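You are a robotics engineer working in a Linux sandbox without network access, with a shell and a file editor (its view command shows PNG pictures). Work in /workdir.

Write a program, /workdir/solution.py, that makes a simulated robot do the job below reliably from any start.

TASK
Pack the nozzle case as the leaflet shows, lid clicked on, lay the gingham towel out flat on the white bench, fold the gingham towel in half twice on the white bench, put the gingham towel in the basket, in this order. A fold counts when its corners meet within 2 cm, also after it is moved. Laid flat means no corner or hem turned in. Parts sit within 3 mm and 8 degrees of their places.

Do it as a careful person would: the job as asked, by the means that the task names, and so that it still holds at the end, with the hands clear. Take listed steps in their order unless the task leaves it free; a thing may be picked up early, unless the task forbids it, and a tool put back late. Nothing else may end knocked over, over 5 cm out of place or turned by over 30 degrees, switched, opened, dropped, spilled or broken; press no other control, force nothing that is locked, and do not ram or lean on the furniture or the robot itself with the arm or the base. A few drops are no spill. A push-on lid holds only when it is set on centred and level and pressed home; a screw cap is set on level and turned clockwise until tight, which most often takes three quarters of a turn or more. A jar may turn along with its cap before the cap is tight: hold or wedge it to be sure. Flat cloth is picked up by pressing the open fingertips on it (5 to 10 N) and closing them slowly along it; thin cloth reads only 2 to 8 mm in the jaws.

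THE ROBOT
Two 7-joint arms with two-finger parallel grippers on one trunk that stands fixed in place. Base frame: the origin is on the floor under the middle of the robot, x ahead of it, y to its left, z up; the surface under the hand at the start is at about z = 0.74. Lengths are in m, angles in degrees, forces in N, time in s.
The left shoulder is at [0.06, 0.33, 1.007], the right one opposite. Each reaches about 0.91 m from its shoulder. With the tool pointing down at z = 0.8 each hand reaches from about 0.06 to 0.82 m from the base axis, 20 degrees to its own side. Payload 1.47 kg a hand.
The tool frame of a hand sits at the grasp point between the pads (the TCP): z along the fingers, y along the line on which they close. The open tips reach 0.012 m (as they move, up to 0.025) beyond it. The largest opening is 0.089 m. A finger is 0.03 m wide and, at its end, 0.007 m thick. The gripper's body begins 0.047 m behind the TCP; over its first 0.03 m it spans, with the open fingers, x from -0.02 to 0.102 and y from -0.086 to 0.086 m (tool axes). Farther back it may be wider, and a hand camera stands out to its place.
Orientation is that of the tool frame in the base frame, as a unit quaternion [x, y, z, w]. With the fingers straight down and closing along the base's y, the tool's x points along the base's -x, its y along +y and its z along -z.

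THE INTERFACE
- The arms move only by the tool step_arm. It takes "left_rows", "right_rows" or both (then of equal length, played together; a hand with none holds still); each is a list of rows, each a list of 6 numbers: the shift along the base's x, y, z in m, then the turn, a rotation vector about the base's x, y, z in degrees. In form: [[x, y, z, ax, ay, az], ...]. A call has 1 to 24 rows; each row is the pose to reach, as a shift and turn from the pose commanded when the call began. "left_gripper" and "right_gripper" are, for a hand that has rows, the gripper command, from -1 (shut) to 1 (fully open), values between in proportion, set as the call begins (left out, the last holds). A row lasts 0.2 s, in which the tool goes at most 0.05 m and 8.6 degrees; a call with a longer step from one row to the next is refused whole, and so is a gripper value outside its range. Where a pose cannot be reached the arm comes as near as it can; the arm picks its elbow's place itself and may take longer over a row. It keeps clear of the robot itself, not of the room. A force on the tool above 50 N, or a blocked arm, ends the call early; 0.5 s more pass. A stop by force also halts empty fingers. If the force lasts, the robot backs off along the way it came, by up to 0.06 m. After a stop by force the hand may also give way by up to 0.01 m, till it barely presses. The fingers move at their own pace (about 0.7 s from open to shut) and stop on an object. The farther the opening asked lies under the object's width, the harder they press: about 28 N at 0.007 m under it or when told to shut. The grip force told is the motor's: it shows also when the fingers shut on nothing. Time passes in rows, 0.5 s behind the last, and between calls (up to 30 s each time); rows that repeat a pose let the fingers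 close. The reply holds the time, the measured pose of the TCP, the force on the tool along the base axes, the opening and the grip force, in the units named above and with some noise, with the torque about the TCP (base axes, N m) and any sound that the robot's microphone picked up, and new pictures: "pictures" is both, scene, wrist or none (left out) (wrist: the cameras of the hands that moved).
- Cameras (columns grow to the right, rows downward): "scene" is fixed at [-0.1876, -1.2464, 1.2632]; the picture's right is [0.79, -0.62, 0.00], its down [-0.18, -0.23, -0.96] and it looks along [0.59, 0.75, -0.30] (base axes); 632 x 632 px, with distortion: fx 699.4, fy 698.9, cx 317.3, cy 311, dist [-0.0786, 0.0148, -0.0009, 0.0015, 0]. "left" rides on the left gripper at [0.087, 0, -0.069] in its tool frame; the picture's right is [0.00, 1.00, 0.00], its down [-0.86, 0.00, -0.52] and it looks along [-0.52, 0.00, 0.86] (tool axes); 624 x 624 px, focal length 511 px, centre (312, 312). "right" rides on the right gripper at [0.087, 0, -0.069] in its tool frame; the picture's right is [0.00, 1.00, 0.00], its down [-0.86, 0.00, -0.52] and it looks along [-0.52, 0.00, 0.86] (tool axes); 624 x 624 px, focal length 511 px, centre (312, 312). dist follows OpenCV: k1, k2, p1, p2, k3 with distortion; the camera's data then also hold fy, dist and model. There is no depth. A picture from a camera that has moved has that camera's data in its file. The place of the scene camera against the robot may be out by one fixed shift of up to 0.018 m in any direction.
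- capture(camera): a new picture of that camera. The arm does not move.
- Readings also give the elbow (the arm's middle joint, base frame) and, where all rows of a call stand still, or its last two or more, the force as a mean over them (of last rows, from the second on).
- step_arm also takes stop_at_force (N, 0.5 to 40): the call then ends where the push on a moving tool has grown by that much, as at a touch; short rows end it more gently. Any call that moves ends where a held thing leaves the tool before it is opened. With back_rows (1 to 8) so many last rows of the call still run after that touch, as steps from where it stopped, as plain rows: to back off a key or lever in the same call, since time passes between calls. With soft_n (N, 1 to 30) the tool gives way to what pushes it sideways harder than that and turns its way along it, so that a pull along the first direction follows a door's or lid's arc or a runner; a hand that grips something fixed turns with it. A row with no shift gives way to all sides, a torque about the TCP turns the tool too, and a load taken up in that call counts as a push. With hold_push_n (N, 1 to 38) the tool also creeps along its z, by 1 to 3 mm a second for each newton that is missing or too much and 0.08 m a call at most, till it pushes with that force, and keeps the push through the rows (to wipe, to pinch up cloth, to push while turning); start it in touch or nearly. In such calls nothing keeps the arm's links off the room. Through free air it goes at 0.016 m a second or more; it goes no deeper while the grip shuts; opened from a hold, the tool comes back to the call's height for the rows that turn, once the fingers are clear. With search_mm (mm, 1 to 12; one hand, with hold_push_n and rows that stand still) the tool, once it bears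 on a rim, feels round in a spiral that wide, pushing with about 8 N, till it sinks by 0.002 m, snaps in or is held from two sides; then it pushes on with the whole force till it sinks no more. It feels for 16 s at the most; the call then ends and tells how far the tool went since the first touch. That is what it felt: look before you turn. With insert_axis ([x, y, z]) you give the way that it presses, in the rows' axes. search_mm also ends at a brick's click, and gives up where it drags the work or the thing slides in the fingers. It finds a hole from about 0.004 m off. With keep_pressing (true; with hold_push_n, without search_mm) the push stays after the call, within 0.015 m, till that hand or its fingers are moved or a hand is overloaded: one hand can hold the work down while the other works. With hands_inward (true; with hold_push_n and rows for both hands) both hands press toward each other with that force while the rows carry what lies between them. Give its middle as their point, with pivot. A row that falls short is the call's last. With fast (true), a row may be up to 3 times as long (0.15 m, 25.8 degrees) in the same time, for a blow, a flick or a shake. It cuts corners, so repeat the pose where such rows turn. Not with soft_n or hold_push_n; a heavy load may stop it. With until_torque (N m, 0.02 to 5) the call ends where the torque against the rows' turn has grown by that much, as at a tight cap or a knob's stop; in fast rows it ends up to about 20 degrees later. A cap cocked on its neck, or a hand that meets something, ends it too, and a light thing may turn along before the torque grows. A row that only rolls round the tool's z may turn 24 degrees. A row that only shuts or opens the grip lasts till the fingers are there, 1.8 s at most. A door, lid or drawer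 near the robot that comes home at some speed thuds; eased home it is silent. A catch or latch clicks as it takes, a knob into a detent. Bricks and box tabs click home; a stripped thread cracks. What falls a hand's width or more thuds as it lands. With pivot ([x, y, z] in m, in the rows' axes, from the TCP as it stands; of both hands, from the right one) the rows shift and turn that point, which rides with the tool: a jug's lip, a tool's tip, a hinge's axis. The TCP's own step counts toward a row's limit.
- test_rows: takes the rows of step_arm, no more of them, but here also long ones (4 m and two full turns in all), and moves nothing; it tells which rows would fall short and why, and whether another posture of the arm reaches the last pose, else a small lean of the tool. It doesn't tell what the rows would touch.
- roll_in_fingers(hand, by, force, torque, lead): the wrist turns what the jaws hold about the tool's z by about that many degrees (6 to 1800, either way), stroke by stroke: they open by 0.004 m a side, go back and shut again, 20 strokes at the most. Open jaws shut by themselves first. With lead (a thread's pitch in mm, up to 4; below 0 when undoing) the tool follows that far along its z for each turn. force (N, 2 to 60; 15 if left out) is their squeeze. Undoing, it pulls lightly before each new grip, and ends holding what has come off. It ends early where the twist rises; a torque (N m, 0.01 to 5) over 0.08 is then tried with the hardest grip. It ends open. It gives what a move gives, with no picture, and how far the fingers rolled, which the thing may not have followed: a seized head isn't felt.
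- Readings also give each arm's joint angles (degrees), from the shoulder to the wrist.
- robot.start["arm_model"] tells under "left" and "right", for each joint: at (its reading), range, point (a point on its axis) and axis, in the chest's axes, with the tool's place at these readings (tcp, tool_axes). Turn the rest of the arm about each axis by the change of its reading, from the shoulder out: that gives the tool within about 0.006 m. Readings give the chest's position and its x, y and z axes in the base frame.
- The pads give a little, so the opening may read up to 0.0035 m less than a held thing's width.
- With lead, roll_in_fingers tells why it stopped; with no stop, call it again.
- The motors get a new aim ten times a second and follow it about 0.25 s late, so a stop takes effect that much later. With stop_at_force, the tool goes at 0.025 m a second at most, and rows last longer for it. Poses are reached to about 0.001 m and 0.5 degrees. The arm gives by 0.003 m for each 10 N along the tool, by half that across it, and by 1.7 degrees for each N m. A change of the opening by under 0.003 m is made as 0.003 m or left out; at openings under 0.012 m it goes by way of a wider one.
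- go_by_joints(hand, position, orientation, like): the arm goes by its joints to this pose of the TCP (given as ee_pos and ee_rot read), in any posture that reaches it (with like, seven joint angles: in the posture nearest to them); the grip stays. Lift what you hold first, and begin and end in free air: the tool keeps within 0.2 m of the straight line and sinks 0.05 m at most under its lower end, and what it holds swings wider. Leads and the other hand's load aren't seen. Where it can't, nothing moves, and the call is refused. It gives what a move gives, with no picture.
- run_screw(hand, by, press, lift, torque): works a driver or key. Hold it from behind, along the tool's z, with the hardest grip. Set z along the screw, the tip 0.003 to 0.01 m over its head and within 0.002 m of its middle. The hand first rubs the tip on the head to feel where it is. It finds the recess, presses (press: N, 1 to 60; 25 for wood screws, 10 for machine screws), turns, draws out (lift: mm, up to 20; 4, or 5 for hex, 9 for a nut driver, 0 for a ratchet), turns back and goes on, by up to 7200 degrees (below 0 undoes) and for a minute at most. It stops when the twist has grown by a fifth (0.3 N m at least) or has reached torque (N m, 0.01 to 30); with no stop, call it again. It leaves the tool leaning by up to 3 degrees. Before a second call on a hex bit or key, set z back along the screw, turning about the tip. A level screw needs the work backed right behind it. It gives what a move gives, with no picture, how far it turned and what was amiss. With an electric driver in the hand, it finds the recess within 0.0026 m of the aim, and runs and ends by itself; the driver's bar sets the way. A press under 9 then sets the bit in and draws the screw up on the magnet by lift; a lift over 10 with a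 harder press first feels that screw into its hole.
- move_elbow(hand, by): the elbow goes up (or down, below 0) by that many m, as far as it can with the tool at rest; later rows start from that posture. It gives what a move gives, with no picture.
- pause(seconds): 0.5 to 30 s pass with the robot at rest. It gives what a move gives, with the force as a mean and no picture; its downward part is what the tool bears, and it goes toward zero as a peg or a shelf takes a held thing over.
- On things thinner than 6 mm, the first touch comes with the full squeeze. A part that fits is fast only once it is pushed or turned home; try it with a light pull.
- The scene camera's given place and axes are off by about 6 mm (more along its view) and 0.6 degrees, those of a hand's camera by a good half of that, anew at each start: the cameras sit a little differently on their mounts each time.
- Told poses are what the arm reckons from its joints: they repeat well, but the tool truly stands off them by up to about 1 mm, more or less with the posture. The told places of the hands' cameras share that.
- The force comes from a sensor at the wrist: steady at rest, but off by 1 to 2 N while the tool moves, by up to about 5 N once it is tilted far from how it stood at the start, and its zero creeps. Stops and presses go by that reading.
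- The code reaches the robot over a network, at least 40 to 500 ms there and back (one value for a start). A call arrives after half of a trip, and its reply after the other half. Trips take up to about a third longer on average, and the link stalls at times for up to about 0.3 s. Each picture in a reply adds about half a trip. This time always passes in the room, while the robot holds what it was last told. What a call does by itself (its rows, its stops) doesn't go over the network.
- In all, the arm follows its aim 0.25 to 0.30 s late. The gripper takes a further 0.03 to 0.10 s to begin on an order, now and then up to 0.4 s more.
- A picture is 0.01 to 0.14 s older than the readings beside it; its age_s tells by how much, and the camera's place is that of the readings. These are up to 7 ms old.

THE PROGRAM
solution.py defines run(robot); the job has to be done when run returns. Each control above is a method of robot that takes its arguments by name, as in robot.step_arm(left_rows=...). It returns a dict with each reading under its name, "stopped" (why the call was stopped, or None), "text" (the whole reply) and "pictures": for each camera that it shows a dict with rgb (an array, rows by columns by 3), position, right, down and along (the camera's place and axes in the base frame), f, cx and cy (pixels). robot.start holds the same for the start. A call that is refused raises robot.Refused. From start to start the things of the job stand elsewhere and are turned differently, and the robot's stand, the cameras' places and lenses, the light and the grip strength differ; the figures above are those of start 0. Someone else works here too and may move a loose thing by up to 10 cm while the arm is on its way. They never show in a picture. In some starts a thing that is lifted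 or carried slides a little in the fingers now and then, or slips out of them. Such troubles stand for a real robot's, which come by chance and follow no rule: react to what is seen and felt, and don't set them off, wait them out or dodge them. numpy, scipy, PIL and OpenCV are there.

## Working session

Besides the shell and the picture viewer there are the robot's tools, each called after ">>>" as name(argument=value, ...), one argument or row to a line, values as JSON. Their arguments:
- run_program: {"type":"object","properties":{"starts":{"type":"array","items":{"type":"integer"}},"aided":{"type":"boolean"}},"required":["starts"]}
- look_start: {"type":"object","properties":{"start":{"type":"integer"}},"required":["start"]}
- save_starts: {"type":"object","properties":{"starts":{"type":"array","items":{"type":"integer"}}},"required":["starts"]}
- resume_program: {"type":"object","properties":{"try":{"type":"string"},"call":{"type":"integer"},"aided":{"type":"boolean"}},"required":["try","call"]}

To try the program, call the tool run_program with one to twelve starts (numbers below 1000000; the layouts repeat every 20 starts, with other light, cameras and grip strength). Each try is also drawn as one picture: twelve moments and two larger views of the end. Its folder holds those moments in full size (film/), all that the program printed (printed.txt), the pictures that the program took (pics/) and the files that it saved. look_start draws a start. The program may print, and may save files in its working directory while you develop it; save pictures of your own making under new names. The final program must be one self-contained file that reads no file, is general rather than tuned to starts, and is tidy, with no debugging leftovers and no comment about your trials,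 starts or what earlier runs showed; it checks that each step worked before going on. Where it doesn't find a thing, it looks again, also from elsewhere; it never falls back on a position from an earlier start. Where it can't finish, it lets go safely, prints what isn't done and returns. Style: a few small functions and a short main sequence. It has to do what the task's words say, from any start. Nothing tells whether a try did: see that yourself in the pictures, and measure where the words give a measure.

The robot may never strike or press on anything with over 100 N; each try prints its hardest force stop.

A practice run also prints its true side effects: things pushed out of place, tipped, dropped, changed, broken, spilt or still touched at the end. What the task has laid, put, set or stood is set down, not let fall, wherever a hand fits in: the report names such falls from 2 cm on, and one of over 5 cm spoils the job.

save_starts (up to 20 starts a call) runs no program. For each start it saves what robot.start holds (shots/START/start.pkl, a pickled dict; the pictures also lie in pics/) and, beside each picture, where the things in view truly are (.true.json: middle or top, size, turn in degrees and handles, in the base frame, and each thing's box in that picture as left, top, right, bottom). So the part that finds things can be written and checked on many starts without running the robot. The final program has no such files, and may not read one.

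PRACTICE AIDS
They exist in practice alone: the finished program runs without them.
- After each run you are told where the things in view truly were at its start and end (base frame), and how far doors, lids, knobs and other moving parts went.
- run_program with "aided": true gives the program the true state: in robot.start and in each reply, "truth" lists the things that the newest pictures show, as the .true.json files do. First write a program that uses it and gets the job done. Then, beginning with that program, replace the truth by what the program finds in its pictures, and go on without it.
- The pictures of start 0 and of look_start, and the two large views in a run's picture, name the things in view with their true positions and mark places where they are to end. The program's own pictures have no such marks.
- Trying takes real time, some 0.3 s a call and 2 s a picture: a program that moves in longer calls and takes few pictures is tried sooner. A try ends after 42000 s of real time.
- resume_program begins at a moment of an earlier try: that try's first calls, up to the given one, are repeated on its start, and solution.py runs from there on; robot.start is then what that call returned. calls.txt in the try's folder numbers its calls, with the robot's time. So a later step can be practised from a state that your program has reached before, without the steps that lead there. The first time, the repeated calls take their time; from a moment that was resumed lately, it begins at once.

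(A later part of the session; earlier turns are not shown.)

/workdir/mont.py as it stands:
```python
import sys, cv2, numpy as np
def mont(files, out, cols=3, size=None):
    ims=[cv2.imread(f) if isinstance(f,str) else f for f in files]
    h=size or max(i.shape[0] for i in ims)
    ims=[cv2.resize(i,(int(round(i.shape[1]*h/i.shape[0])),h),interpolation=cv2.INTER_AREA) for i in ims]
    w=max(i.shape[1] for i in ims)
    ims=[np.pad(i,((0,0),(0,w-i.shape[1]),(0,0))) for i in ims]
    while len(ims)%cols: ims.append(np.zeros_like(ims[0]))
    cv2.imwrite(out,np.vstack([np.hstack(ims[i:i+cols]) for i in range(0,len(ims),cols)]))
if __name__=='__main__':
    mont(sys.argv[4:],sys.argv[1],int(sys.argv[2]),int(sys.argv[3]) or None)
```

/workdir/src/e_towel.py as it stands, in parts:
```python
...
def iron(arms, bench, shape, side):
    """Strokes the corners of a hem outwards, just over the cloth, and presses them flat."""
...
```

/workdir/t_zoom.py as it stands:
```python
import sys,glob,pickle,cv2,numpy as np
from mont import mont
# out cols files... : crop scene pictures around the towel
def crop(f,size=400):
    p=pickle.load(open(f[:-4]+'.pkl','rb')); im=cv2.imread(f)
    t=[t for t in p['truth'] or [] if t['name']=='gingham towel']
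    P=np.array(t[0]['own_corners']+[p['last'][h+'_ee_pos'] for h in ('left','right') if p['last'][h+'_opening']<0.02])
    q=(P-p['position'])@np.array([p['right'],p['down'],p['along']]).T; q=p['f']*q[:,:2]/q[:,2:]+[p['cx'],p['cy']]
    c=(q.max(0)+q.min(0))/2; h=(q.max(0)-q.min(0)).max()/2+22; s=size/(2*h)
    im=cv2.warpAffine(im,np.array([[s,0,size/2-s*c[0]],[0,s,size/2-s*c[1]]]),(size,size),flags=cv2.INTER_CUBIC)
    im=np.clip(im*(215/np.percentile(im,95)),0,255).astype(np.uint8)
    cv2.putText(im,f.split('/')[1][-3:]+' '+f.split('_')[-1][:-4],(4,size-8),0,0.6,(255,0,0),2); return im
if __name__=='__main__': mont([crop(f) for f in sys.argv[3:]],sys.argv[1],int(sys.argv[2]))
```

>>> run_program(
  starts=[706,707,718,713,714,712,716,704,710,702,705,700],
  aided=true,
)

```text
start 706: the program ran to its end; ended at 209 s after 103 calls; force stops 0; side effects: nz towel is still touched; picture: runs/017_start706/film.png
truly, at the start (base frame, m): nozzle case middle [0.503, -0.208, 0.76], turned -94.0 degrees; large piping nozzle middle [0.423, -0.138, 0.764], turned -94.0 degrees; large piping nozzle middle [0.355, -0.177, 0.764], turned -94.0 degrees; large piping nozzle middle [0.417, -0.224, 0.764], turned -94.0 degrees; large piping nozzle middle [0.35, -0.263, 0.764], turned -94.0 degrees; small piping nozzle middle [0.358, -0.134, 0.759], turned -94.0 degrees; small piping nozzle middle [0.42, -0.181, 0.759], turned -94.0 degrees; small piping nozzle middle [0.352, -0.22, 0.759], turned -94.0 degrees; small piping nozzle middle [0.415, -0.267, 0.759], turned -94.0 degrees; nozzle case lid middle [0.588, -0.213, 0.769], turned -94.0 degrees; gingham towel middle [0.454, 0.123, 0.762], its own corners [[0.441, 0.147, 0.741], [0.523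, 0.0, 0.745], [0.374, 0.018, 0.741], [0.417, 0.293, 0.761]], 21% lying open; white bench top [0.596, 0.145, 0.74], turned -90.0 degrees; basket top [0.476, 0.564, 0.745], turned -90.0 degrees; draining tray middle [0.464, -0.205, 0.744], turned -94.0 degrees; nozzle leaflet middle [0.773, 0.165, 0.873], turned -100.0 degrees
truly, at the end (base frame, m): nozzle case middle [0.503, -0.208, 0.76], turned -94.0 degrees; large piping nozzle middle [0.423, -0.138, 0.764], turned -94.0 degrees; large piping nozzle middle [0.355, -0.177, 0.764], turned -94.0 degrees; large piping nozzle middle [0.417, -0.224, 0.764], turned -94.0 degrees; large piping nozzle middle [0.35, -0.263, 0.764], turned -94.0 degrees; small piping nozzle middle [0.42, -0.181, 0.759], turned -94.0 degrees; small piping nozzle middle [0.352, -0.22, 0.759], turned -94.0 degrees; small piping nozzle middle [0.415, -0.267, 0.759], turned -94.0 degrees; nozzle case lid middle [0.588, -0.213, 0.769], turned -94.0 degrees; gingham towel middle [0.474, 0.199, 0.742], its own corners [[0.32, 0.424, 0.741], [0.309, -0.009, 0.741], [0.622, -0.033, 0.741], [0.627, 0.419, 0.748]], 93% lying open; white bench top [0.596, 0.145, 0.74], turned -90.0 degrees; nozzle leaflet middle [0.773, 0.165, 0.873], turned -100.0 degrees; basket middle [0.476, 0.564, 0.762], turned -90.0 degrees; draining tray middle [0.464, -0.205, 0.744], turned -94.0 degrees; purple t-shirt middle [0.787, 0.565, 0.776], its own corners (two of the hem, then the upper outer ends) [[0.798, 0.486, 0.745], [0.785, 0.558, 0.745], [0.884, 0.618, 0.745], [0.714, 0.506, 0.745]], the middle of its top edge [0.807, 0.65, 0.749], 21% lying open; washing tub middle [0.798, 0.562, 0.782], turned 3.0 degrees
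setback missed the towel

start 707: the program ran to its end; ended at 283 s after 136 calls; force stops 0; side effects: none; picture: runs/017_start707/film.png
truly, at the start (base frame, m): nozzle case middle [0.501, -0.234, 0.76], turned -92.0 degrees; large piping nozzle middle [0.418, -0.167, 0.764], turned -92.0 degrees; large piping nozzle middle [0.352, -0.208, 0.764], turned -92.0 degrees; large piping nozzle middle [0.415, -0.253, 0.764], turned -92.0 degrees; large piping nozzle middle [0.349, -0.294, 0.764], turned -92.0 degrees; small piping nozzle middle [0.353, -0.165, 0.759], turned -92.0 degrees; small piping nozzle middle [0.417, -0.21, 0.759], turned -92.0 degrees; small piping nozzle middle [0.35, -0.251, 0.759], turned -92.0 degrees; small piping nozzle middle [0.414, -0.296, 0.759], turned -92.0 degrees; nozzle case lid middle [0.586, -0.237, 0.769], turned -92.0 degrees; gingham towel middle [0.454, 0.123, 0.762], its own corners [[0.441, 0.147, 0.741], [0.523, 0.0, 0.745], [0.374, 0.018, 0.741], [0.417, 0.293, 0.761]], 21% lying open; white bench top [0.596, 0.145, 0.74], turned -90.0 degrees; basket top [0.471, 0.506, 0.745], turned -98.0 degrees; draining tray middle [0.461, -0.233, 0.744], turned -92.0 degrees
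truly, at the end (base frame, m): nozzle case middle [0.501, -0.236, 0.76], turned -91.0 degrees; large piping nozzle middle [0.352, -0.211, 0.764], turned -91.0 degrees; large piping nozzle middle [0.416, -0.256, 0.764], turned -91.0 degrees; large piping nozzle middle [0.35, -0.297, 0.764], turned -91.0 degrees; small piping nozzle middle [0.353, -0.168, 0.759], turned -91.0 degrees; small piping nozzle middle [0.417, -0.213, 0.759], turned -91.0 degrees; small piping nozzle middle [0.351, -0.254, 0.759], turned -91.0 degrees; small piping nozzle middle [0.415, -0.299, 0.759], turned -91.0 degrees; nozzle case lid middle [0.586, -0.238, 0.769], turned -91.0 degrees; gingham towel middle [0.482, 0.485, 0.762], its own corners [[0.521, 0.55, 0.746], [0.55, 0.52, 0.746], [0.382, 0.588, 0.746], [0.373, 0.594, 0.763]], 23% lying open; white bench top [0.596, 0.145, 0.74], turned -90.0 degrees; basket top [0.471, 0.506, 0.745], turned -98.0 degrees; draining tray middle [0.461, -0.235, 0.744], turned -91.0 degrees; basket middle [0.471, 0.506, 0.762], turned -98.0 degrees
done 283.1

start 718: the program ran to its end; ended at 245 s after 124 calls; force stops 0; side effects: none; picture: runs/017_start718/film.png
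truly, at the start (base frame, m): nozzle case middle [0.45, -0.24, 0.76], turned -89.0 degrees; large piping nozzle middle [0.365, -0.176, 0.764], turned -89.0 degrees; large piping nozzle middle [0.3, -0.22, 0.764], turned -89.0 degrees; large piping nozzle middle [0.366, -0.262, 0.764], turned -89.0 degrees; large piping nozzle middle [0.301, -0.306, 0.764], turned -89.0 degrees; small piping nozzle middle [0.3, -0.177, 0.759], turned -89.0 degrees; small piping nozzle middle [0.365, -0.219, 0.759], turned -89.0 degrees; small piping nozzle middle [0.301, -0.263, 0.759], turned -89.0 degrees; small piping nozzle middle [0.366, -0.305, 0.759], turned -89.0 degrees; nozzle case lid middle [0.535, -0.239, 0.769], turned -89.0 degrees; gingham towel middle [0.404, 0.123, 0.762], its own corners [[0.391, 0.147, 0.741], [0.473, 0.0, 0.745], [0.324, 0.018, 0.741], [0.367, 0.293, 0.761]], 21% lying open; white bench top [0.546, 0.145, 0.74], turned -90.0 degrees; basket top [0.413, 0.528, 0.745], turned -89.0 degrees; draining tray middle [0.41, -0.24, 0.744], turned -89.0 degrees; nozzle leaflet middle [0.714, 0.114, 0.873], turned -99.0 degrees
truly, at the end (base frame, m): nozzle case middle [0.45, -0.24, 0.76], turned -89.0 degrees; large piping nozzle middle [0.365, -0.176, 0.764], turned -89.0 degrees; large piping nozzle middle [0.3, -0.22, 0.764], turned -89.0 degrees; large piping nozzle middle [0.366, -0.262, 0.764], turned -89.0 degrees; large piping nozzle middle [0.301, -0.306, 0.764], turned -89.0 degrees; small piping nozzle middle [0.3, -0.177, 0.759], turned -89.0 degrees; small piping nozzle middle [0.365, -0.219, 0.759], turned -89.0 degrees; small piping nozzle middle [0.301, -0.263, 0.759], turned -89.0 degrees; small piping nozzle middle [0.366, -0.305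, 0.759], turned -89.0 degrees; nozzle case lid middle [0.535, -0.239, 0.769], turned -89.0 degrees; gingham towel middle [0.408, 0.533, 0.758], its own corners [[0.283, 0.457, 0.746], [0.291, 0.451, 0.746], [0.304, 0.448, 0.746], [0.448, 0.502, 0.746]], 23% lying open; white bench top [0.546, 0.145, 0.74], turned -90.0 degrees; basket top [0.413, 0.528, 0.745], turned -89.0 degrees; draining tray middle [0.41, -0.24, 0.744], turned -89.0 degrees; basket middle [0.413, 0.528, 0.762], turned -89.0 degrees
done 245.0

start 713: the program ran to its end; ended at 123 s after 60 calls; force stops 0; side effects: none; picture: runs/017_start713/film.png
truly, at the start (base frame, m): nozzle case middle [0.453, -0.385, 0.76], turned -93.0 degrees; large piping nozzle middle [0.372, -0.316, 0.764], turned -93.0 degrees; large piping nozzle middle [0.305, -0.355, 0.764], turned -93.0 degrees; large piping nozzle middle [0.367, -0.402, 0.764], turned -93.0 degrees; large piping nozzle middle [0.3, -0.441, 0.764], turned -93.0 degrees; small piping nozzle middle [0.307, -0.312, 0.759], turned -93.0 degrees; small piping nozzle middle [0.37, -0.359, 0.759], turned -93.0 degrees; small piping nozzle middle [0.302, -0.398, 0.759], turned -93.0 degrees; small piping nozzle middle [0.365, -0.445, 0.759], turned -93.0 degrees; nozzle case lid middle [0.538, -0.39, 0.769], turned -93.0 degrees; gingham towel middle [0.404, -0.027, 0.762], its own corners [[0.391, -0.003, 0.741], [0.473, -0.15, 0.745], [0.324, -0.132, 0.741], [0.367, 0.143, 0.761]], 21% lying open; white bench top [0.546, -0.005, 0.74], turned -90.0 degrees; nozzle leaflet middle [0.716, -0.041, 0.873], turned -84.0 degrees; draining tray middle [0.413, -0.383, 0.744], turned -93.0 degrees; basket middle [0.399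, 0.371, 0.762], turned -89.0 degrees
truly, at the end (base frame, m): nozzle case middle [0.453, -0.385, 0.76], turned -93.0 degrees; large piping nozzle middle [0.372, -0.316, 0.764], turned -93.0 degrees; large piping nozzle middle [0.305, -0.355, 0.764], turned -93.0 degrees; large piping nozzle middle [0.367, -0.402, 0.764], turned -93.0 degrees; large piping nozzle middle [0.3, -0.441, 0.764], turned -93.0 degrees; small piping nozzle middle [0.307, -0.312, 0.759], turned -93.0 degrees; small piping nozzle middle [0.37, -0.359, 0.759], turned -93.0 degrees; small piping nozzle middle [0.302, -0.398, 0.759], turned -93.0 degrees; small piping nozzle middle [0.365, -0.445, 0.759], turned -93.0 degrees; nozzle case lid middle [0.538, -0.39, 0.769], turned -93.0 degrees; gingham towel middle [0.382, -0.015, 0.741], its own corners [[0.226, 0.223, 0.741], [0.222, -0.242, 0.747], [0.536, -0.255, 0.741], [0.538, 0.218, 0.753]], 99% lying open; white bench top [0.546, -0.005, 0.74], turned -90.0 degrees; basket middle [0.399, 0.371, 0.762], turned -89.0 degrees; draining tray middle [0.413, -0.383, 0.744], turned -93.0 degrees
setback stopped in row 2 (left hand): the arm was blocked (forearm on something outside)

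start 714: the program ran to its end; ended at 285 s after 123 calls; force stops 0; side effects: none; picture: runs/017_start714/film.png
truly, at the start (base frame, m): nozzle case middle [0.651, -0.28, 0.76], turned -90.0 degrees; large piping nozzle middle [0.566, -0.216, 0.764], turned -90.0 degrees; large piping nozzle middle [0.501, -0.259, 0.764], turned -90.0 degrees; large piping nozzle middle [0.566, -0.302, 0.764], turned -90.0 degrees; large piping nozzle middle [0.501, -0.345, 0.764], turned -90.0 degrees; small piping nozzle middle [0.501, -0.216, 0.759], turned -90.0 degrees; small piping nozzle middle [0.566, -0.259, 0.759], turned -90.0 degrees; small piping nozzle middle [0.501, -0.302, 0.759], turned -90.0 degrees; small piping nozzle middle [0.566, -0.345, 0.759], turned -90.0 degrees; nozzle case lid middle [0.736, -0.28, 0.769], turned -90.0 degrees; gingham towel middle [0.604, 0.073, 0.762], its own corners [[0.591, 0.097, 0.741], [0.673, -0.05, 0.745], [0.524, -0.032, 0.741], [0.567, 0.243, 0.761]], 21% lying open; white bench top [0.746, 0.095, 0.74], turned -90.0 degrees; basket top [0.591, 0.497, 0.745], turned -88.0 degrees; draining tray middle [0.611, -0.28, 0.744], turned -90.0 degrees
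truly, at the end (base frame, m): nozzle case middle [0.651, -0.28, 0.76], turned -90.0 degrees; large piping nozzle middle [0.566, -0.216, 0.764], turned -90.0 degrees; large piping nozzle middle [0.501, -0.259, 0.764], turned -90.0 degrees; large piping nozzle middle [0.566, -0.302, 0.764], turned -90.0 degrees; large piping nozzle middle [0.501, -0.345, 0.764], turned -90.0 degrees; small piping nozzle middle [0.501, -0.216, 0.759], turned -90.0 degrees; small piping nozzle middle [0.566, -0.259, 0.759], turned -90.0 degrees; small piping nozzle middle [0.501, -0.302, 0.759], turned -90.0 degrees; small piping nozzle middle [0.566, -0.345, 0.759], turned -90.0 degrees; nozzle case lid middle [0.736, -0.28, 0.769], turned -90.0 degrees; gingham towel middle [0.609, 0.422, 0.762], its own corners [[0.553, 0.251, 0.745], [0.488, 0.459, 0.755], [0.47, 0.426, 0.746], [0.705, 0.235, 0.741]], 38% lying open; white bench top [0.746, 0.095, 0.74], turned -90.0 degrees; basket top [0.591, 0.497, 0.745], turned -88.0 degrees; draining tray middle [0.611, -0.28, 0.744], turned -90.0 degrees; basket middle [0.591, 0.497, 0.762], turned -88.0 degrees
done 284.3

start 712: the program ran to its end; ended at 203 s after 99 calls; force stops 0; side effects: none; picture: runs/017_start712/film.png
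truly, at the start (base frame, m): nozzle case middle [0.605, -0.347, 0.76], turned -91.0 degrees; large piping nozzle middle [0.521, -0.281, 0.764], turned -91.0 degrees; large piping nozzle middle [0.455, -0.323, 0.764], turned -91.0 degrees; large piping nozzle middle [0.52, -0.367, 0.764], turned -91.0 degrees; large piping nozzle middle [0.454, -0.409, 0.764], turned -91.0 degrees; small piping nozzle middle [0.456, -0.28, 0.759], turned -91.0 degrees; small piping nozzle middle [0.52, -0.324, 0.759], turned -91.0 degrees; small piping nozzle middle [0.455, -0.366, 0.759], turned -91.0 degrees; small piping nozzle middle [0.519, -0.41, 0.759], turned -91.0 degrees; nozzle case lid middle [0.69, -0.348, 0.769], turned -91.0 degrees; gingham towel middle [0.554, -0.027, 0.762], its own corners [[0.541, -0.003, 0.741], [0.623, -0.15, 0.745], [0.474, -0.132, 0.741], [0.517, 0.143, 0.761]], 21% lying open; white bench top [0.696, -0.005, 0.74], turned -90.0 degrees; basket top [0.534, 0.402, 0.745], turned -83.0 degrees; draining tray middle [0.565, -0.346, 0.744], turned -91.0 degrees; basket middle [0.534, 0.402, 0.762], turned -83.0 degrees
truly, at the end (base frame, m): nozzle case middle [0.605, -0.347, 0.76], turned -91.0 degrees; large piping nozzle middle [0.521, -0.281, 0.764], turned -91.0 degrees; large piping nozzle middle [0.454, -0.409, 0.764], turned -91.0 degrees; small piping nozzle middle [0.456, -0.28, 0.759], turned -91.0 degrees; small piping nozzle middle [0.519, -0.41, 0.759], turned -91.0 degrees; nozzle case lid middle [0.69, -0.348, 0.769], turned -91.0 degrees; gingham towel middle [0.473, -0.019, 0.744], its own corners [[0.551, -0.131, 0.741], [0.537, -0.133, 0.741], [0.553, -0.136, 0.745], [0.554, -0.131, 0.742]], 26% lying open; white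 bench top [0.696, -0.005, 0.74], turned -90.0 degrees; draining tray middle [0.565, -0.346, 0.744], turned -91.0 degrees; basket middle [0.534, 0.402, 0.762], turned -83.0 degrees
setback stopped in row 3 (left hand): the arm was blocked (forearm on something outside)

start 716: the program ran to its end; ended at 150 s after 69 calls; force stops 0; side effects: nz towel is still touched; picture: runs/017_start716/film.png
truly, at the start (base frame, m): nozzle case middle [0.601, -0.38, 0.76], turned -90.0 degrees; large piping nozzle middle [0.516, -0.316, 0.764], turned -90.0 degrees; large piping nozzle middle [0.451, -0.359, 0.764], turned -90.0 degrees; large piping nozzle middle [0.516, -0.402, 0.764], turned -90.0 degrees; large piping nozzle middle [0.451, -0.445, 0.764], turned -90.0 degrees; small piping nozzle middle [0.451, -0.316, 0.759], turned -90.0 degrees; small piping nozzle middle [0.516, -0.359, 0.759], turned -90.0 degrees; small piping nozzle middle [0.451, -0.402, 0.759], turned -90.0 degrees; small piping nozzle middle [0.516, -0.445, 0.759], turned -90.0 degrees; nozzle case lid middle [0.686, -0.38, 0.769], turned -90.0 degrees; gingham towel middle [0.554, -0.027, 0.762], its own corners [[0.541, -0.003, 0.741], [0.623, -0.15, 0.745], [0.474, -0.132, 0.741], [0.517, 0.143, 0.761]], 21% lying open; white bench top [0.696, -0.005, 0.74], turned -90.0 degrees; basket top [0.541, 0.351, 0.745], turned -99.0 degrees; draining tray middle [0.561, -0.38, 0.744], turned -90.0 degrees; basket middle [0.541, 0.351, 0.762], turned -99.0 degrees
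truly, at the end (base frame, m): nozzle case middle [0.601, -0.38, 0.76], turned -90.0 degrees; large piping nozzle middle [0.516, -0.316, 0.764], turned -90.0 degrees; large piping nozzle middle [0.451, -0.359, 0.764], turned -90.0 degrees; large piping nozzle middle [0.516, -0.402, 0.764], turned -90.0 degrees; large piping nozzle middle [0.451, -0.445, 0.764], turned -90.0 degrees; small piping nozzle middle [0.451, -0.316, 0.759], turned -90.0 degrees; small piping nozzle middle [0.516, -0.359, 0.759], turned -90.0 degrees; small piping nozzle middle [0.451, -0.402, 0.759], turned -90.0 degrees; small piping nozzle middle [0.516, -0.445, 0.759], turned -90.0 degrees; nozzle case lid middle [0.686, -0.38, 0.769], turned -90.0 degrees; gingham towel middle [0.543, -0.042, 0.742], its own corners [[0.403, 0.195, 0.741], [0.363, -0.237, 0.745], [0.674, -0.284, 0.741], [0.716, 0.166, 0.753]], 93% lying open; white bench top [0.696, -0.005, 0.74], turned -90.0 degrees; nozzle leaflet middle [0.901, -0.041, 0.873], turned -83.0 degrees; draining tray middle [0.561, -0.38, 0.744], turned -90.0 degrees; basket middle [0.541, 0.351, 0.762], turned -99.0 degrees
setback missed the towel

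start 704: the program ran to its end; ended at 251 s after 125 calls; force stops 0; side effects: none; picture: runs/017_start704/film.png
truly, at the start (base frame, m): nozzle case middle [0.503, -0.43, 0.76], turned -88.0 degrees; large piping nozzle middle [0.416, -0.369, 0.764], turned -88.0 degrees; large piping nozzle middle [0.353, -0.414, 0.764], turned -88.0 degrees; large piping nozzle middle [0.419, -0.455, 0.764], turned -88.0 degrees; large piping nozzle middle [0.356, -0.5, 0.764], turned -88.0 degrees; small piping nozzle middle [0.351, -0.371, 0.759], turned -88.0 degrees; small piping nozzle middle [0.418, -0.412, 0.759], turned -88.0 degrees; small piping nozzle middle [0.354, -0.457, 0.759], turned -88.0 degrees; small piping nozzle middle [0.421, -0.498, 0.759], turned -88.0 degrees; nozzle case lid middle [0.588, -0.427, 0.769], turned -88.0 degrees; gingham towel middle [0.454, -0.077, 0.762], its own corners [[0.441, -0.053, 0.741], [0.523, -0.2, 0.745], [0.374, -0.182, 0.741], [0.417, 0.093, 0.761]], 21% lying open; white bench top [0.596, -0.055, 0.74], turned -90.0 degrees; basket top [0.484, 0.351, 0.745], turned -87.0 degrees; nozzle leaflet middle [0.756, -0.03, 0.873], turned -81.0 degrees; draining tray middle [0.463, -0.432, 0.744], turned -88.0 degrees; basket middle [0.484, 0.351, 0.762], turned -87.0 degrees
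truly, at the end (base frame, m): nozzle case middle [0.503, -0.43, 0.76], turned -88.0 degrees; large piping nozzle middle [0.416, -0.369, 0.764], turned -88.0 degrees; large piping nozzle middle [0.353, -0.414, 0.764], turned -88.0 degrees; large piping nozzle middle [0.419, -0.455, 0.764], turned -88.0 degrees; large piping nozzle middle [0.356, -0.5, 0.764], turned -88.0 degrees; small piping nozzle middle [0.351, -0.371, 0.759], turned -88.0 degrees; small piping nozzle middle [0.418, -0.412, 0.759], turned -88.0 degrees; small piping nozzle middle [0.354, -0.457, 0.759], turned -88.0 degrees; small piping nozzle middle [0.421, -0.498, 0.759], turned -88.0 degrees; nozzle case lid middle [0.588, -0.427, 0.769], turned -88.0 degrees; gingham towel middle [0.502, 0.261, 0.766], its own corners [[0.639, 0.108, 0.742], [0.385, 0.386, 0.747], [0.518, 0.345, 0.751], [0.491, 0.142, 0.741]], 37% lying open; white bench top [0.596, -0.055, 0.74], turned -90.0 degrees; basket top [0.484, 0.351, 0.745], turned -87.0 degrees; draining tray middle [0.463, -0.432, 0.744], turned -88.0 degrees; basket middle [0.484, 0.351, 0.762], turned -87.0 degrees; purple t-shirt middle [0.794, 0.382, 0.776], its own corners (two of the hem, then the upper outer ends) [[0.801, 0.303, 0.745], [0.792, 0.375, 0.745], [0.893, 0.431, 0.745], [0.719, 0.326, 0.745]], the middle of its top edge [0.818, 0.466, 0.749], 20% lying open
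done 250.9

start 710: the program ran to its end; ended at 233 s after 120 calls; force stops 0; side effects: none; picture: runs/017_start710/film.png
truly, at the start (base frame, m): nozzle case middle [0.554, -0.278, 0.76], turned -92.0 degrees; large piping nozzle middle [0.472, -0.21, 0.764], turned -92.0 degrees; large piping nozzle middle [0.405, -0.25, 0.764], turned -92.0 degrees; large piping nozzle middle [0.468, -0.296, 0.764], turned -92.0 degrees; large piping nozzle middle [0.401, -0.336, 0.764], turned -92.0 degrees; small piping nozzle middle [0.407, -0.207, 0.759], turned -92.0 degrees; small piping nozzle middle [0.47, -0.253, 0.759], turned -92.0 degrees; small piping nozzle middle [0.403, -0.293, 0.759], turned -92.0 degrees; small piping nozzle middle [0.466, -0.339, 0.759], turned -92.0 degrees; nozzle case lid middle [0.639, -0.281, 0.769], turned -92.0 degrees; gingham towel middle [0.504, 0.073, 0.762], its own corners [[0.491, 0.097, 0.741], [0.573, -0.05, 0.745], [0.424, -0.032, 0.741], [0.467, 0.243, 0.761]], 21% lying open; white bench top [0.646, 0.095, 0.74], turned -90.0 degrees; basket top [0.479, 0.448, 0.745], turned -85.0 degrees; draining tray middle [0.514, -0.276, 0.744], turned -92.0 degrees; basket middle [0.479, 0.448, 0.762], turned -85.0 degrees; nozzle leaflet middle [0.805, 0.079, 0.873], turned -83.0 degrees
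truly, at the end (base frame, m): nozzle case middle [0.554, -0.278, 0.76], turned -92.0 degrees; large piping nozzle middle [0.405, -0.25, 0.764], turned -92.0 degrees; large piping nozzle middle [0.468, -0.296, 0.764], turned -92.0 degrees; large piping nozzle middle [0.401, -0.336, 0.764], turned -92.0 degrees; small piping nozzle middle [0.407, -0.207, 0.759], turned -92.0 degrees; small piping nozzle middle [0.47, -0.253, 0.759], turned -92.0 degrees; small piping nozzle middle [0.403, -0.293, 0.759], turned -92.0 degrees; small piping nozzle middle [0.466, -0.339, 0.759], turned -92.0 degrees; nozzle case lid middle [0.639, -0.281, 0.769], turned -92.0 degrees; gingham towel middle [0.5, 0.372, 0.765], its own corners [[0.54, 0.191, 0.742], [0.474, 0.417, 0.754], [0.389, 0.44, 0.746], [0.553, 0.208, 0.741]], 28% lying open; white bench top [0.646, 0.095, 0.74], turned -90.0 degrees; basket top [0.479, 0.448, 0.745], turned -85.0 degrees; draining tray middle [0.514, -0.276, 0.744], turned -92.0 degrees; basket middle [0.479, 0.448, 0.762], turned -85.0 degrees
done 233.2

start 702: the program ran to its end; ended at 227 s after 120 calls; force stops 0; side effects: none; picture: runs/017_start702/film.png
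truly, at the start (base frame, m): nozzle case middle [0.554, -0.355, 0.76], turned -86.0 degrees; large piping nozzle middle [0.465, -0.297, 0.764], turned -86.0 degrees; large piping nozzle middle [0.403, -0.344, 0.764], turned -86.0 degrees; large piping nozzle middle [0.471, -0.382, 0.764], turned -86.0 degrees; large piping nozzle middle [0.409, -0.43, 0.764], turned -86.0 degrees; small piping nozzle middle [0.4, -0.301, 0.759], turned -86.0 degrees; small piping nozzle middle [0.468, -0.34, 0.759], turned -86.0 degrees; small piping nozzle middle [0.406, -0.387, 0.759], turned -86.0 degrees; small piping nozzle middle [0.474, -0.425, 0.759], turned -86.0 degrees; nozzle case lid middle [0.639, -0.349, 0.769], turned -86.0 degrees; gingham towel middle [0.504, 0.023, 0.762], its own corners [[0.491, 0.047, 0.741], [0.573, -0.1, 0.745], [0.424, -0.082, 0.741], [0.467, 0.193, 0.761]], 21% lying open; white bench top [0.646, 0.045, 0.74], turned -90.0 degrees; basket top [0.489, 0.397, 0.745], turned -79.0 degrees; draining tray middle [0.515, -0.358, 0.744], turned -86.0 degrees; nozzle leaflet middle [0.851, 0.082, 0.873], turned -89.0 degrees; basket middle [0.489, 0.397, 0.762], turned -79.0 degrees
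truly, at the end (base frame, m): nozzle case middle [0.554, -0.355, 0.76], turned -86.0 degrees; large piping nozzle middle [0.465, -0.297, 0.764], turned -86.0 degrees; large piping nozzle middle [0.403, -0.344, 0.764], turned -86.0 degrees; large piping nozzle middle [0.471, -0.382, 0.764], turned -86.0 degrees; large piping nozzle middle [0.409, -0.43, 0.764], turned -86.0 degrees; small piping nozzle middle [0.4, -0.301, 0.759], turned -86.0 degrees; small piping nozzle middle [0.468, -0.34, 0.759], turned -86.0 degrees; small piping nozzle middle [0.406, -0.387, 0.759], turned -86.0 degrees; small piping nozzle middle [0.474, -0.425, 0.759], turned -86.0 degrees; nozzle case lid middle [0.639, -0.349, 0.769], turned -86.0 degrees; gingham towel middle [0.517, 0.342, 0.766], its own corners [[0.603, 0.258, 0.744], [0.364, 0.416, 0.746], [0.416, 0.426, 0.746], [0.522, 0.283, 0.741]], 27% lying open; basket top [0.489, 0.397, 0.745], turned -79.0 degrees; draining tray middle [0.515, -0.358, 0.744], turned -86.0 degrees; basket middle [0.489, 0.397, 0.762], turned -79.0 degrees
done 227.1

start 705: the program ran to its end; ended at 181 s after 81 calls; force stops 0; side effects: none; picture: runs/017_start705/film.png
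truly, at the start (base frame, m): nozzle case middle [0.551, -0.38, 0.76], turned -90.0 degrees; large piping nozzle middle [0.466, -0.316, 0.764], turned -90.0 degrees; large piping nozzle middle [0.401, -0.359, 0.764], turned -90.0 degrees; large piping nozzle middle [0.466, -0.402, 0.764], turned -90.0 degrees; large piping nozzle middle [0.401, -0.445, 0.764], turned -90.0 degrees; small piping nozzle middle [0.401, -0.316, 0.759], turned -90.0 degrees; small piping nozzle middle [0.466, -0.359, 0.759], turned -90.0 degrees; small piping nozzle middle [0.401, -0.402, 0.759], turned -90.0 degrees; small piping nozzle middle [0.466, -0.445, 0.759], turned -90.0 degrees; nozzle case lid middle [0.636, -0.38, 0.769], turned -90.0 degrees; gingham towel middle [0.504, -0.027, 0.762], its own corners [[0.491, -0.003, 0.741], [0.573, -0.15, 0.745], [0.424, -0.132, 0.741], [0.467, 0.143, 0.761]], 21% lying open; white bench top [0.646, -0.005, 0.74], turned -90.0 degrees; draining tray middle [0.511, -0.38, 0.744], turned -90.0 degrees; nozzle leaflet middle [0.816, -0.026, 0.873], turned -82.0 degrees
truly, at the end (base frame, m): nozzle case middle [0.551, -0.38, 0.76], turned -90.0 degrees; large piping nozzle middle [0.466, -0.316, 0.764], turned -90.0 degrees; large piping nozzle middle [0.401, -0.359, 0.764], turned -90.0 degrees; large piping nozzle middle [0.466, -0.402, 0.764], turned -90.0 degrees; large piping nozzle middle [0.401, -0.445, 0.764], turned -90.0 degrees; small piping nozzle middle [0.401, -0.316, 0.759], turned -90.0 degrees; small piping nozzle middle [0.466, -0.359, 0.759], turned -90.0 degrees; small piping nozzle middle [0.401, -0.402, 0.759], turned -90.0 degrees; small piping nozzle middle [0.466, -0.445, 0.759], turned -90.0 degrees;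 nozzle case lid middle [0.636, -0.38, 0.769], turned -90.0 degrees; gingham towel middle [0.466, 0.068, 0.742], its own corners [[0.577, -0.096, 0.741], [0.584, -0.084, 0.745], [0.582, 0.229, 0.742], [0.58, 0.222, 0.741]], 51% lying open; white bench top [0.646, -0.005, 0.74], turned -90.0 degrees; nozzle leaflet middle [0.816, -0.026, 0.873], turned -82.0 degrees; draining tray middle [0.511, -0.38, 0.744], turned -90.0 degrees; basket middle [0.498, 0.419, 0.762], turned -88.0 degrees
setback stopped in row 9 (left hand): the arm was blocked (forearm on something outside)

start 700: the program ran to its end; ended at 309 s after 142 calls; force stops 0; side effects: none; picture: runs/017_start700/film.png
truly, at the start (base frame, m): nozzle case middle [0.501, -0.333, 0.76], turned -76.0 degrees; large piping nozzle middle [0.403, -0.291, 0.764], turned -76.0 degrees; large piping nozzle middle [0.35, -0.348, 0.764], turned -76.0 degrees; large piping nozzle middle [0.424, -0.374, 0.764], turned -76.0 degrees; large piping nozzle middle [0.371, -0.431, 0.764], turned -76.0 degrees; small piping nozzle middle [0.34, -0.306, 0.759], turned -76.0 degrees; small piping nozzle middle [0.413, -0.332, 0.759], turned -76.0 degrees; small piping nozzle middle [0.361, -0.39, 0.759], turned -76.0 degrees; small piping nozzle middle [0.434, -0.416, 0.759], turned -76.0 degrees; nozzle case lid middle [0.584, -0.312, 0.769], turned -76.0 degrees; gingham towel middle [0.454, 0.023, 0.762], its own corners [[0.441, 0.047, 0.741], [0.523, -0.1, 0.745], [0.374, -0.082, 0.741], [0.417, 0.193, 0.761]], 21% lying open; white bench top [0.596, 0.045, 0.74], turned -90.0 degrees; nozzle leaflet middle [0.783, 0.086, 0.873], turned -85.0 degrees; draining tray middle [0.462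, -0.342, 0.744], turned -76.0 degrees
truly, at the end (base frame, m): nozzle case middle [0.501, -0.333, 0.76], turned -76.0 degrees; large piping nozzle middle [0.403, -0.291, 0.764], turned -76.0 degrees; large piping nozzle middle [0.35, -0.348, 0.764], turned -76.0 degrees; large piping nozzle middle [0.424, -0.374, 0.764], turned -76.0 degrees; large piping nozzle middle [0.371, -0.431, 0.764], turned -76.0 degrees; small piping nozzle middle [0.34, -0.306, 0.759], turned -76.0 degrees; small piping nozzle middle [0.413, -0.332, 0.759], turned -76.0 degrees; small piping nozzle middle [0.361, -0.39, 0.759], turned -76.0 degrees; small piping nozzle middle [0.434, -0.416, 0.759], turned -76.0 degrees; nozzle case lid middle [0.584, -0.312, 0.769], turned -76.0 degrees; gingham towel middle [0.427, 0.452, 0.759], its own corners [[0.327, 0.506, 0.746], [0.425, 0.45, 0.749], [0.311, 0.53, 0.751], [0.322, 0.515, 0.747]], 23% lying open; white bench top [0.596, 0.045, 0.74], turned -90.0 degrees; basket top [0.435, 0.471, 0.745], turned -93.0 degrees; draining tray middle [0.462, -0.342, 0.744], turned -76.0 degrees; basket middle [0.435, 0.471, 0.762], turned -93.0 degrees
done 308.3
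```

```bash
cd /workdir
python3 sumcloth.py 017 | grep -v fold | cut -c1-170; python3 sumfold.py 017 | cut -c1-200
```

```text
700 s1.7/3.6 g371 
   spreadf1 [438 296 427 314] [3 22 6 5] 0.915 T[423 303 439 311] z31 s7.9/5.3 g435 
   spreadf-1 [457 306 464 310] [8 6 8 2] 0.983 T[453 306 469 314] z14 s2.4/2.4 g448 
   spreadn-1 [466 294 475 304] [6 6 4 3] 0.981 T[463 298 470 307] z16 
   wiped [471 309 461 313] [4 4 11 1] 0.993 T[471 315 472 316] z9 s2.4/2.4 d[2 0 -1 2] 
702 s1.6/2.9 g372 
   spreadf1 [463 300 405 316] [5 10 7 6] 0.908 T[402 304 466 310] z29 s2.3/2.3 g452 
   spreadn1 [473 293 473 312] [5 12 5 2] 1.001 T[468 309 473 308] z16 
   wiped [464 307 477 312] [8 6 5 2] 1.004 T[472 313 470 306] z16 s2.9/2.3 d[-3 0 2 4] 
704 s1.5/2.9 g371 
   spreadf1 [467 290 416 313] [4 10 4 6] 0.908 T[408 289 469 303] z28 s2.5/2.1 g462 
   spreadn1 [472 309 475 312] [5 1 5 3] 0.999 T[467 311 472 308] z16 
   wiped [474 311 476 318] [3 1 4 2] 1.008 T[471 312 475 315] z12 s2.9/2.9 d[2 0 2 4] 
705 s1.5/4.4 g372 
   spreadf1 [471 304 431 315] [3 7 7 3] 0.943 T[428 307 473 310] z28 s2.4/2.4 g452 
   spreadn1 [466 308 465 310] [5 9 7 2] 0.995 T[465 311 473 305] z17 
   wiped [473 307 474 317] [3 5 5 2] 1.006 T[471 312 474 313] z13 s2.9/2.9 d[1 2 2 1] 
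706 s1.6/2.4 g370 
   spreadf1 [463 263 400 281] [3 9 21 16] 0.832 T[386 224 465 261] z44 s2.4/2.4 g446 
   spreadn1 [471 293 472 311] [4 9 5 2] 0.994 T[469 308 462 308] z13 
   wiped [472 295 476 315] [4 10 5 2] 1.002 T[473 310 465 313] z12 s2.4/3.6 g453 
   spreadn-1 [475 289 457 302] [2 12 8 13] 0.984 T[458 305 470 301] z12 
   wiped [469 307 468 305] [3 8 6 11] 0.995 T[468 313 472 302] z12 s0.0/2.8 SETBACK missed the towel END max548 z16
707 s1.6/0.0 
   spreadmiss [291 158 314 32] [8 12 7 13] 0.213 T[290 149 168 154] z71 s1.6/1.6 g370 
   spreadf1 [463 307 436 313] [2 6 7 3] 0.958 T[431 314 465 309] z20 s2.4/2.4 g442 
   spreadn1 [474 292 472 313] [3 9 4 3] 0.992 T[469 307 467 308] z16 
   wiped [468 309 474 316] [3 6 4 2] 1.001 T[471 315 471 313] z12 s2.7/2.4 d[-3 4 4 -1] 
710 s1.7/1.7 g369 
   spreadf1 [441 230 422 311] [2 22 26 3] 0.857 T[426 225 442 302] z25 s2.3/2.1 g454 
   spreadn1 [470 306 475 313] [4 2 4 1] 0.998 T[472 310 468 308] z17 
   wiped [459 307 476 318] [8 2 5 1] 1.000 T[473 314 456 315] z15 s2.3/2.3 d[5 1 1 4] 
712 s2.1/1.7 g370 
   spreadf1 [442 220 427 314] [1 22 26 4] 0.846 T[432 210 442 310] z24 s2.3/2.3 g437 
   spreadn1 [459 299 472 313] [3 12 6 3] 0.989 T[471 305 471 309] z16 
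   wiped [472 306 473 316] [2 4 5 2] 1.003 T[472 312 475 314] z12 s2.3/2.3 d[2 -2 0 3] 
713 s2.0/2.7 g371 
   spreadf1 [458 285 394 312] [3 10 17 5] 0.886 T[406 263 461 308] z28 s2.4/2.7 g446 
   spreadn1 [465 304 472 312] [4 4 6 2] 0.989 T[469 310 463 308] z16 STOP:(left hand): the arm was blocked (forearm on somethi STOP:(left hand): the arm was blocked (fore
714 s1.6/1.9 g371 
   spreadf1 [465 303 424 314] [4 8 7 6] 0.931 T[421 306 469 310] z32 s2.4/6.7 g450 
   spreadn1 [472 298 465 312] [4 11 7 3] 0.998 T[465 309 468 307] z17 
   wiped [466 305 476 318] [2 9 6 2] 1.003 T[472 312 468 315] z14 s2.4/2.4 d[0 1 1 -1] 
716 s1.5/2.4 g370 
   spreadf1 [464 299 414 314] [4 8 6 7] 0.909 T[410 304 466 310] z30 s2.4/2.0 g444 
   spreadn1 [468 306 472 313] [4 4 6 2] 0.993 T[469 312 468 308] z16 
   wiped [473 310 476 317] [1 2 5 2] 1.005 T[471 314 473 314] z13 s0.0/2.8 SETBACK missed the towel END max550 z17
718 s1.7/2.3 g370 
   spreadf1 [454 302 432 278] [7 11 1 4] 0.846 T[423 298 457 261] z37 s2.3/2.3 g450 
   spreadn1 [475 298 468 312] [5 9 6 1] 0.997 T[470 308 470 311] z13 
   wiped [469 307 473 315] [3 7 6 3] 1.005 T[473 314 473 315] z10 s2.7/2.3 d[-1 2 2 -1] 
017_start700 s2.4/2.4 
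    hang1 c0-c1(-5 5 -3) c3-c2(-25 2 0) z262 
    laid1 c0-c1(-5 5 -1) c3-c2(-5 3 -6) z22 
    fold1 c0-c1(-5 5 -1) c3-c2(-6 3 -6) z15 [320 235 316 227] [1 2 4 7] 0.506 VAR side 1 s4.3/4.8 
    hang2 (-8 -2 16)(-9 -2 25)(10 5 23)(8 -2 19) max20 z178 
    laid2 (6 -3 3)(-12 1 1)(3 4 17)(2 -1 13) max18 z26 
    fold2 (5 -3 3)(-12 1 1)(4 4 16)(3 -1 12) max17 z23 [234 160 234 152] [5 3 5 5] 0.254 s6.0 
    pinched3 (6 -4 1)(-5 -1 1)(-3 5 23)(1 -1 6) max13 z30 
    hang3 (4 -3 272)(-18 -22 141)(8 16 296)(6 10 287) max45 z316 
    hang3 (-19 6 6)(79 -50 9)(-36 29 7)(-24 15 9) max140 z81 
    basket (-19 6 6)(79 -50 9)(-35 30 11)(-24 15 7) max139 z81 
017_start702 s2.9/2.3 
    hang1 c0-c1(-12 -6 0) c3-c2(-33 -5 4) z261 
    laid1 c0-c1(-8 -5 -2) c3-c2(-4 -6 -1) z21 
    fold1 c0-c1(-8 -5 -2) c3-c2(-4 -6 -1) z16 [319 233 311 236] [3 3 9 5] 0.514 VAR side 1 s3.9/4.4 
    hang2 (47 -24 4)(32 47 25)(-5 49 27)(-73 -71 1) max158 z181 
    laid2 (83 -62 3)(3 60 1)(-10 62 5)(-76 -61 1) max159 z31 
    fold2 (84 -61 3)(3 60 1)(-11 62 5)(-76 -61 1) max160 z30 [236 140 268 155] [0 11 21 11] 0.313 s3.9 
    pinched3 (100 -54 3)(-28 56 3)(-12 48 14)(-59 -49 1) max169 z31 
    hang3 (46 -100 1)(-4 76 278)(-6 102 277)(-36 -79 1) max209 z302 
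    hang3 (120 -82 4)(-95 56 6)(-65 83 6)(39 -57 1) max255 z65 
    basket (127 -88 4)(-112 70 6)(-60 80 6)(46 -63 1) max287 z65 
017_start704 s2.9/2.9 
    hang1 c0-c1(-17 -4 -2) c3-c2(-22 -9 3) z259 
    laid1 c0-c1(-5 -6 -3) c3-c2(-18 -18 -7) z20 
    fold1 c0-c1(-5 -6 -3) c3-c2(-18 -18 -7) z15 [317 231 318 235] [3 3 5 4] 0.513 VAR side 1 s12.0/8.4 
    hang2 (62 -127 3)(27 78 26)(-29 70 22)(-59 -20 1) max217 z171 
    laid2 (86 -94 4)(-22 70 6)(-16 58 1)(-48 -35 1) max196 z34 
    fold2 (84 -94 4)(-20 70 5)(-17 58 1)(-47 -35 1) max194 z33 [228 149 272 144] [6 26 26 15] 0.342 s9.1 
    pinched3 (91 -102 4)(-30 74 7)(-19 64 8)(-42 -36 1) max214 z32 
    hang3 (92 -138 3)(-2 138 267)(-34 103 108)(-56 -104 1) max292 z312 
    hang3 (132 -136 2)(-123 137 6)(7 101 6)(-16 -102 1) max374 z74 
    basket (131 -137 2)(-123 141 7)(10 100 11)(-17 -103 1) max377 z73 
017_start705 s2.9/2.9 
    hang1 c0-c1(-1 -7 -3) c3-c2(-29 -9 1) z260 
    laid1 c0-c1(-6 -12 -4) c3-c2(-2 -7 -1) z21 
    fold1 c0-c1(-7 -12 -4) c3-c2(-2 -7 -1) z14 [320 228 320 234] [2 2 7 6] 0.515 VAR side -1 SETBACK stopped in row 9 (left hand): the arm was  
    setback (-4 -164 1)(3 -152 5)(1 161 2)(-1 154 1) max325 z14
017_start707 s2.7/2.4 
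    hang1 c0-c1(14 -2 -4) c3-c2(35 -1 2) z259 
    laid1 c0-c1(9 -2 0) c3-c2(2 0 13) z22 
    fold1 c0-c1(9 -2 0) c3-c2(3 1 13) z14 [314 237 318 235] [2 4 3 4] 0.510 VAR side 1 s6.8/4.0 
    hang2 (-15 11 31)(-8 -24 1)(4 3 21)(20 9 31) max43 z183 
    laid2 (-26 12 1)(27 -22 1)(1 4 1)(-2 8 14) max63 z39 
    fold2 (-26 12 1)(27 -22 1)(1 4 2)(-2 8 15) max63 z19 [232 154 237 163] [7 2 11 22] 0.277 s10.4 
    pinched3 (-28 4 12)(30 -18 1)(2 6 11)(-4 8 18) max62 z30 
    hang3 (3 -1 119)(5 -6 85)(-10 6 269)(3 0 290) max19 z315 
    hang3 (66 -9 6)(95 -39 6)(-73 27 6)(-87 22 28) max192 z76 
    basket (64 -13 6)(94 -43 6)(-74 25 6)(-84 31 23) max192 z73 
017_start710 s2.3/2.3 
    hang1 c0-c1(-18 -8 -4) c3-c2(-29 -10 2) z262 
    laid1 c0-c1(-6 -10 -9) c3-c2(-32 -36 0) z21 
    fold1 c0-c1(-6 -10 -9) c3-c2(-32 -35 0) z14 [317 229 319 235] [3 1 7 5] 0.512 VAR side -1 s4.4/4.0 
    hang2 (-12 1 24)(-10 -4 37)(24 -5 22)(-2 8 29) max37 z180 
    laid2 (4 4 1)(-16 -4 1)(7 0 8)(6 2 2) max23 z27 
    fold2 (4 4 1)(-16 -4 1)(6 0 8)(6 2 2) max22 z22 [242 153 235 161] [3 4 4 3] 0.259 s11.1 
    pinched3 (1 0 3)(-9 -10 2)(5 6 20)(2 4 8) max21 z28 
    hang3 (12 -107 1)(-48 93 137)(12 106 266)(24 -91 1) max213 z311 
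    hang3 (51 -123 2)(-16 103 14)(-98 126 6)(64 -106 1) max290 z66 
    basket (51 -123 2)(-15 103 14)(-100 126 6)(64 -106 1) max291 z66 
017_start712 s2.3/2.3 
    hang1 c0-c1(-7 -5 -4) c3-c2(-30 -7 3) z263 
    laid1 c0-c1(-3 -8 -2) c3-c2(-3 -5 -1) z21 
    fold1 c0-c1(-3 -8 -2) c3-c2(-4 -5 -1) z15 [317 232 315 234] [3 2 5 5] 0.510 VAR side -1 s4.8/4.8 
    hang2 (-6 0 17)(-11 0 21)(18 -5 25)(-2 4 18) max29 z178 
    laid2 (3 2 1)(-11 0 1)(4 -3 5)(5 2 2) max16 z27 SETBACK stopped in row 3 (left hand): the arm was  
    setback (2 2 1)(-12 0 1)(4 -3 5)(5 2 2) max17 z19
017_start714 s2.4/2.4 
    hang1 c0-c1(-21 -5 -15) c3-c2(-43 -4 0) z259 
    laid1 c0-c1(-1 -14 1) c3-c2(-3 -8 0) z21 
    fold1 c0-c1(-1 -14 1) c3-c2(-3 -8 0) z15 [319 229 316 236] [3 1 8 6] 0.514 VAR side -1 s11.5/6.7 
    hang2 (-108 42 4)(20 -80 33)(40 -82 15)(48 120 1) max201 z171 
    laid2 (-85 38 1)(-12 -76 18)(19 -84 15)(79 122 1) max218 z61 
    fold2 (-84 38 1)(-12 -75 19)(18 -84 14)(78 122 1) max217 z55 [236 147 218 211] [23 5 5 14] 0.310 s4.0 
    pinched3 (-73 30 1)(-13 -66 14)(1 -85 18)(86 122 1) max224 z49 
    hang3 (-86 -105 4)(22 116 281)(-2 114 289)(66 -125 1) max249 z314 
    hang3 (0 -97 4)(-68 108 7)(-82 102 6)(152 -113 1) max318 z61 
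    basket (-1 -92 5)(-66 116 15)(-84 83 6)(151 -108 1) max312 z62 
017_start718 s2.7/2.3 
    hang1 c0-c1(16 1 -4) c3-c2(27 0 -3) z262 
    laid1 c0-c1(12 -2 0) c3-c2(5 0 7) z21 
    fold1 c0-c1(12 -2 0) c3-c2(5 0 7) z13 [313 240 316 238] [2 5 2 4] 0.510 VAR side -1 s6.1/5.3 
    hang2 (11 -8 22)(12 4 18)(-2 4 12)(-22 0 20) max34 z176 
    laid2 (2 -6 3)(7 4 4)(5 4 1)(-13 -2 1) max21 z26 
    fold2 (2 -6 3)(7 4 4)(5 4 1)(-13 -2 1) max21 z25 [230 159 236 161] [8 2 6 9] 0.266 s4.8 
    pinched3 (1 1 12)(4 4 20)(8 11 8)(-13 -15 1) max33 z34 
    hang3 (-4 -4 293)(1 -10 301)(11 -10 282)(-7 24 108) max39 z319 
    hang3 (-43 -9 25)(-38 -14 33)(-25 -15 12)(107 38 6) max157 z67 
    basket (-48 -8 6)(-40 -14 6)(-28 -16 6)(116 38 6) max171 z65 
```

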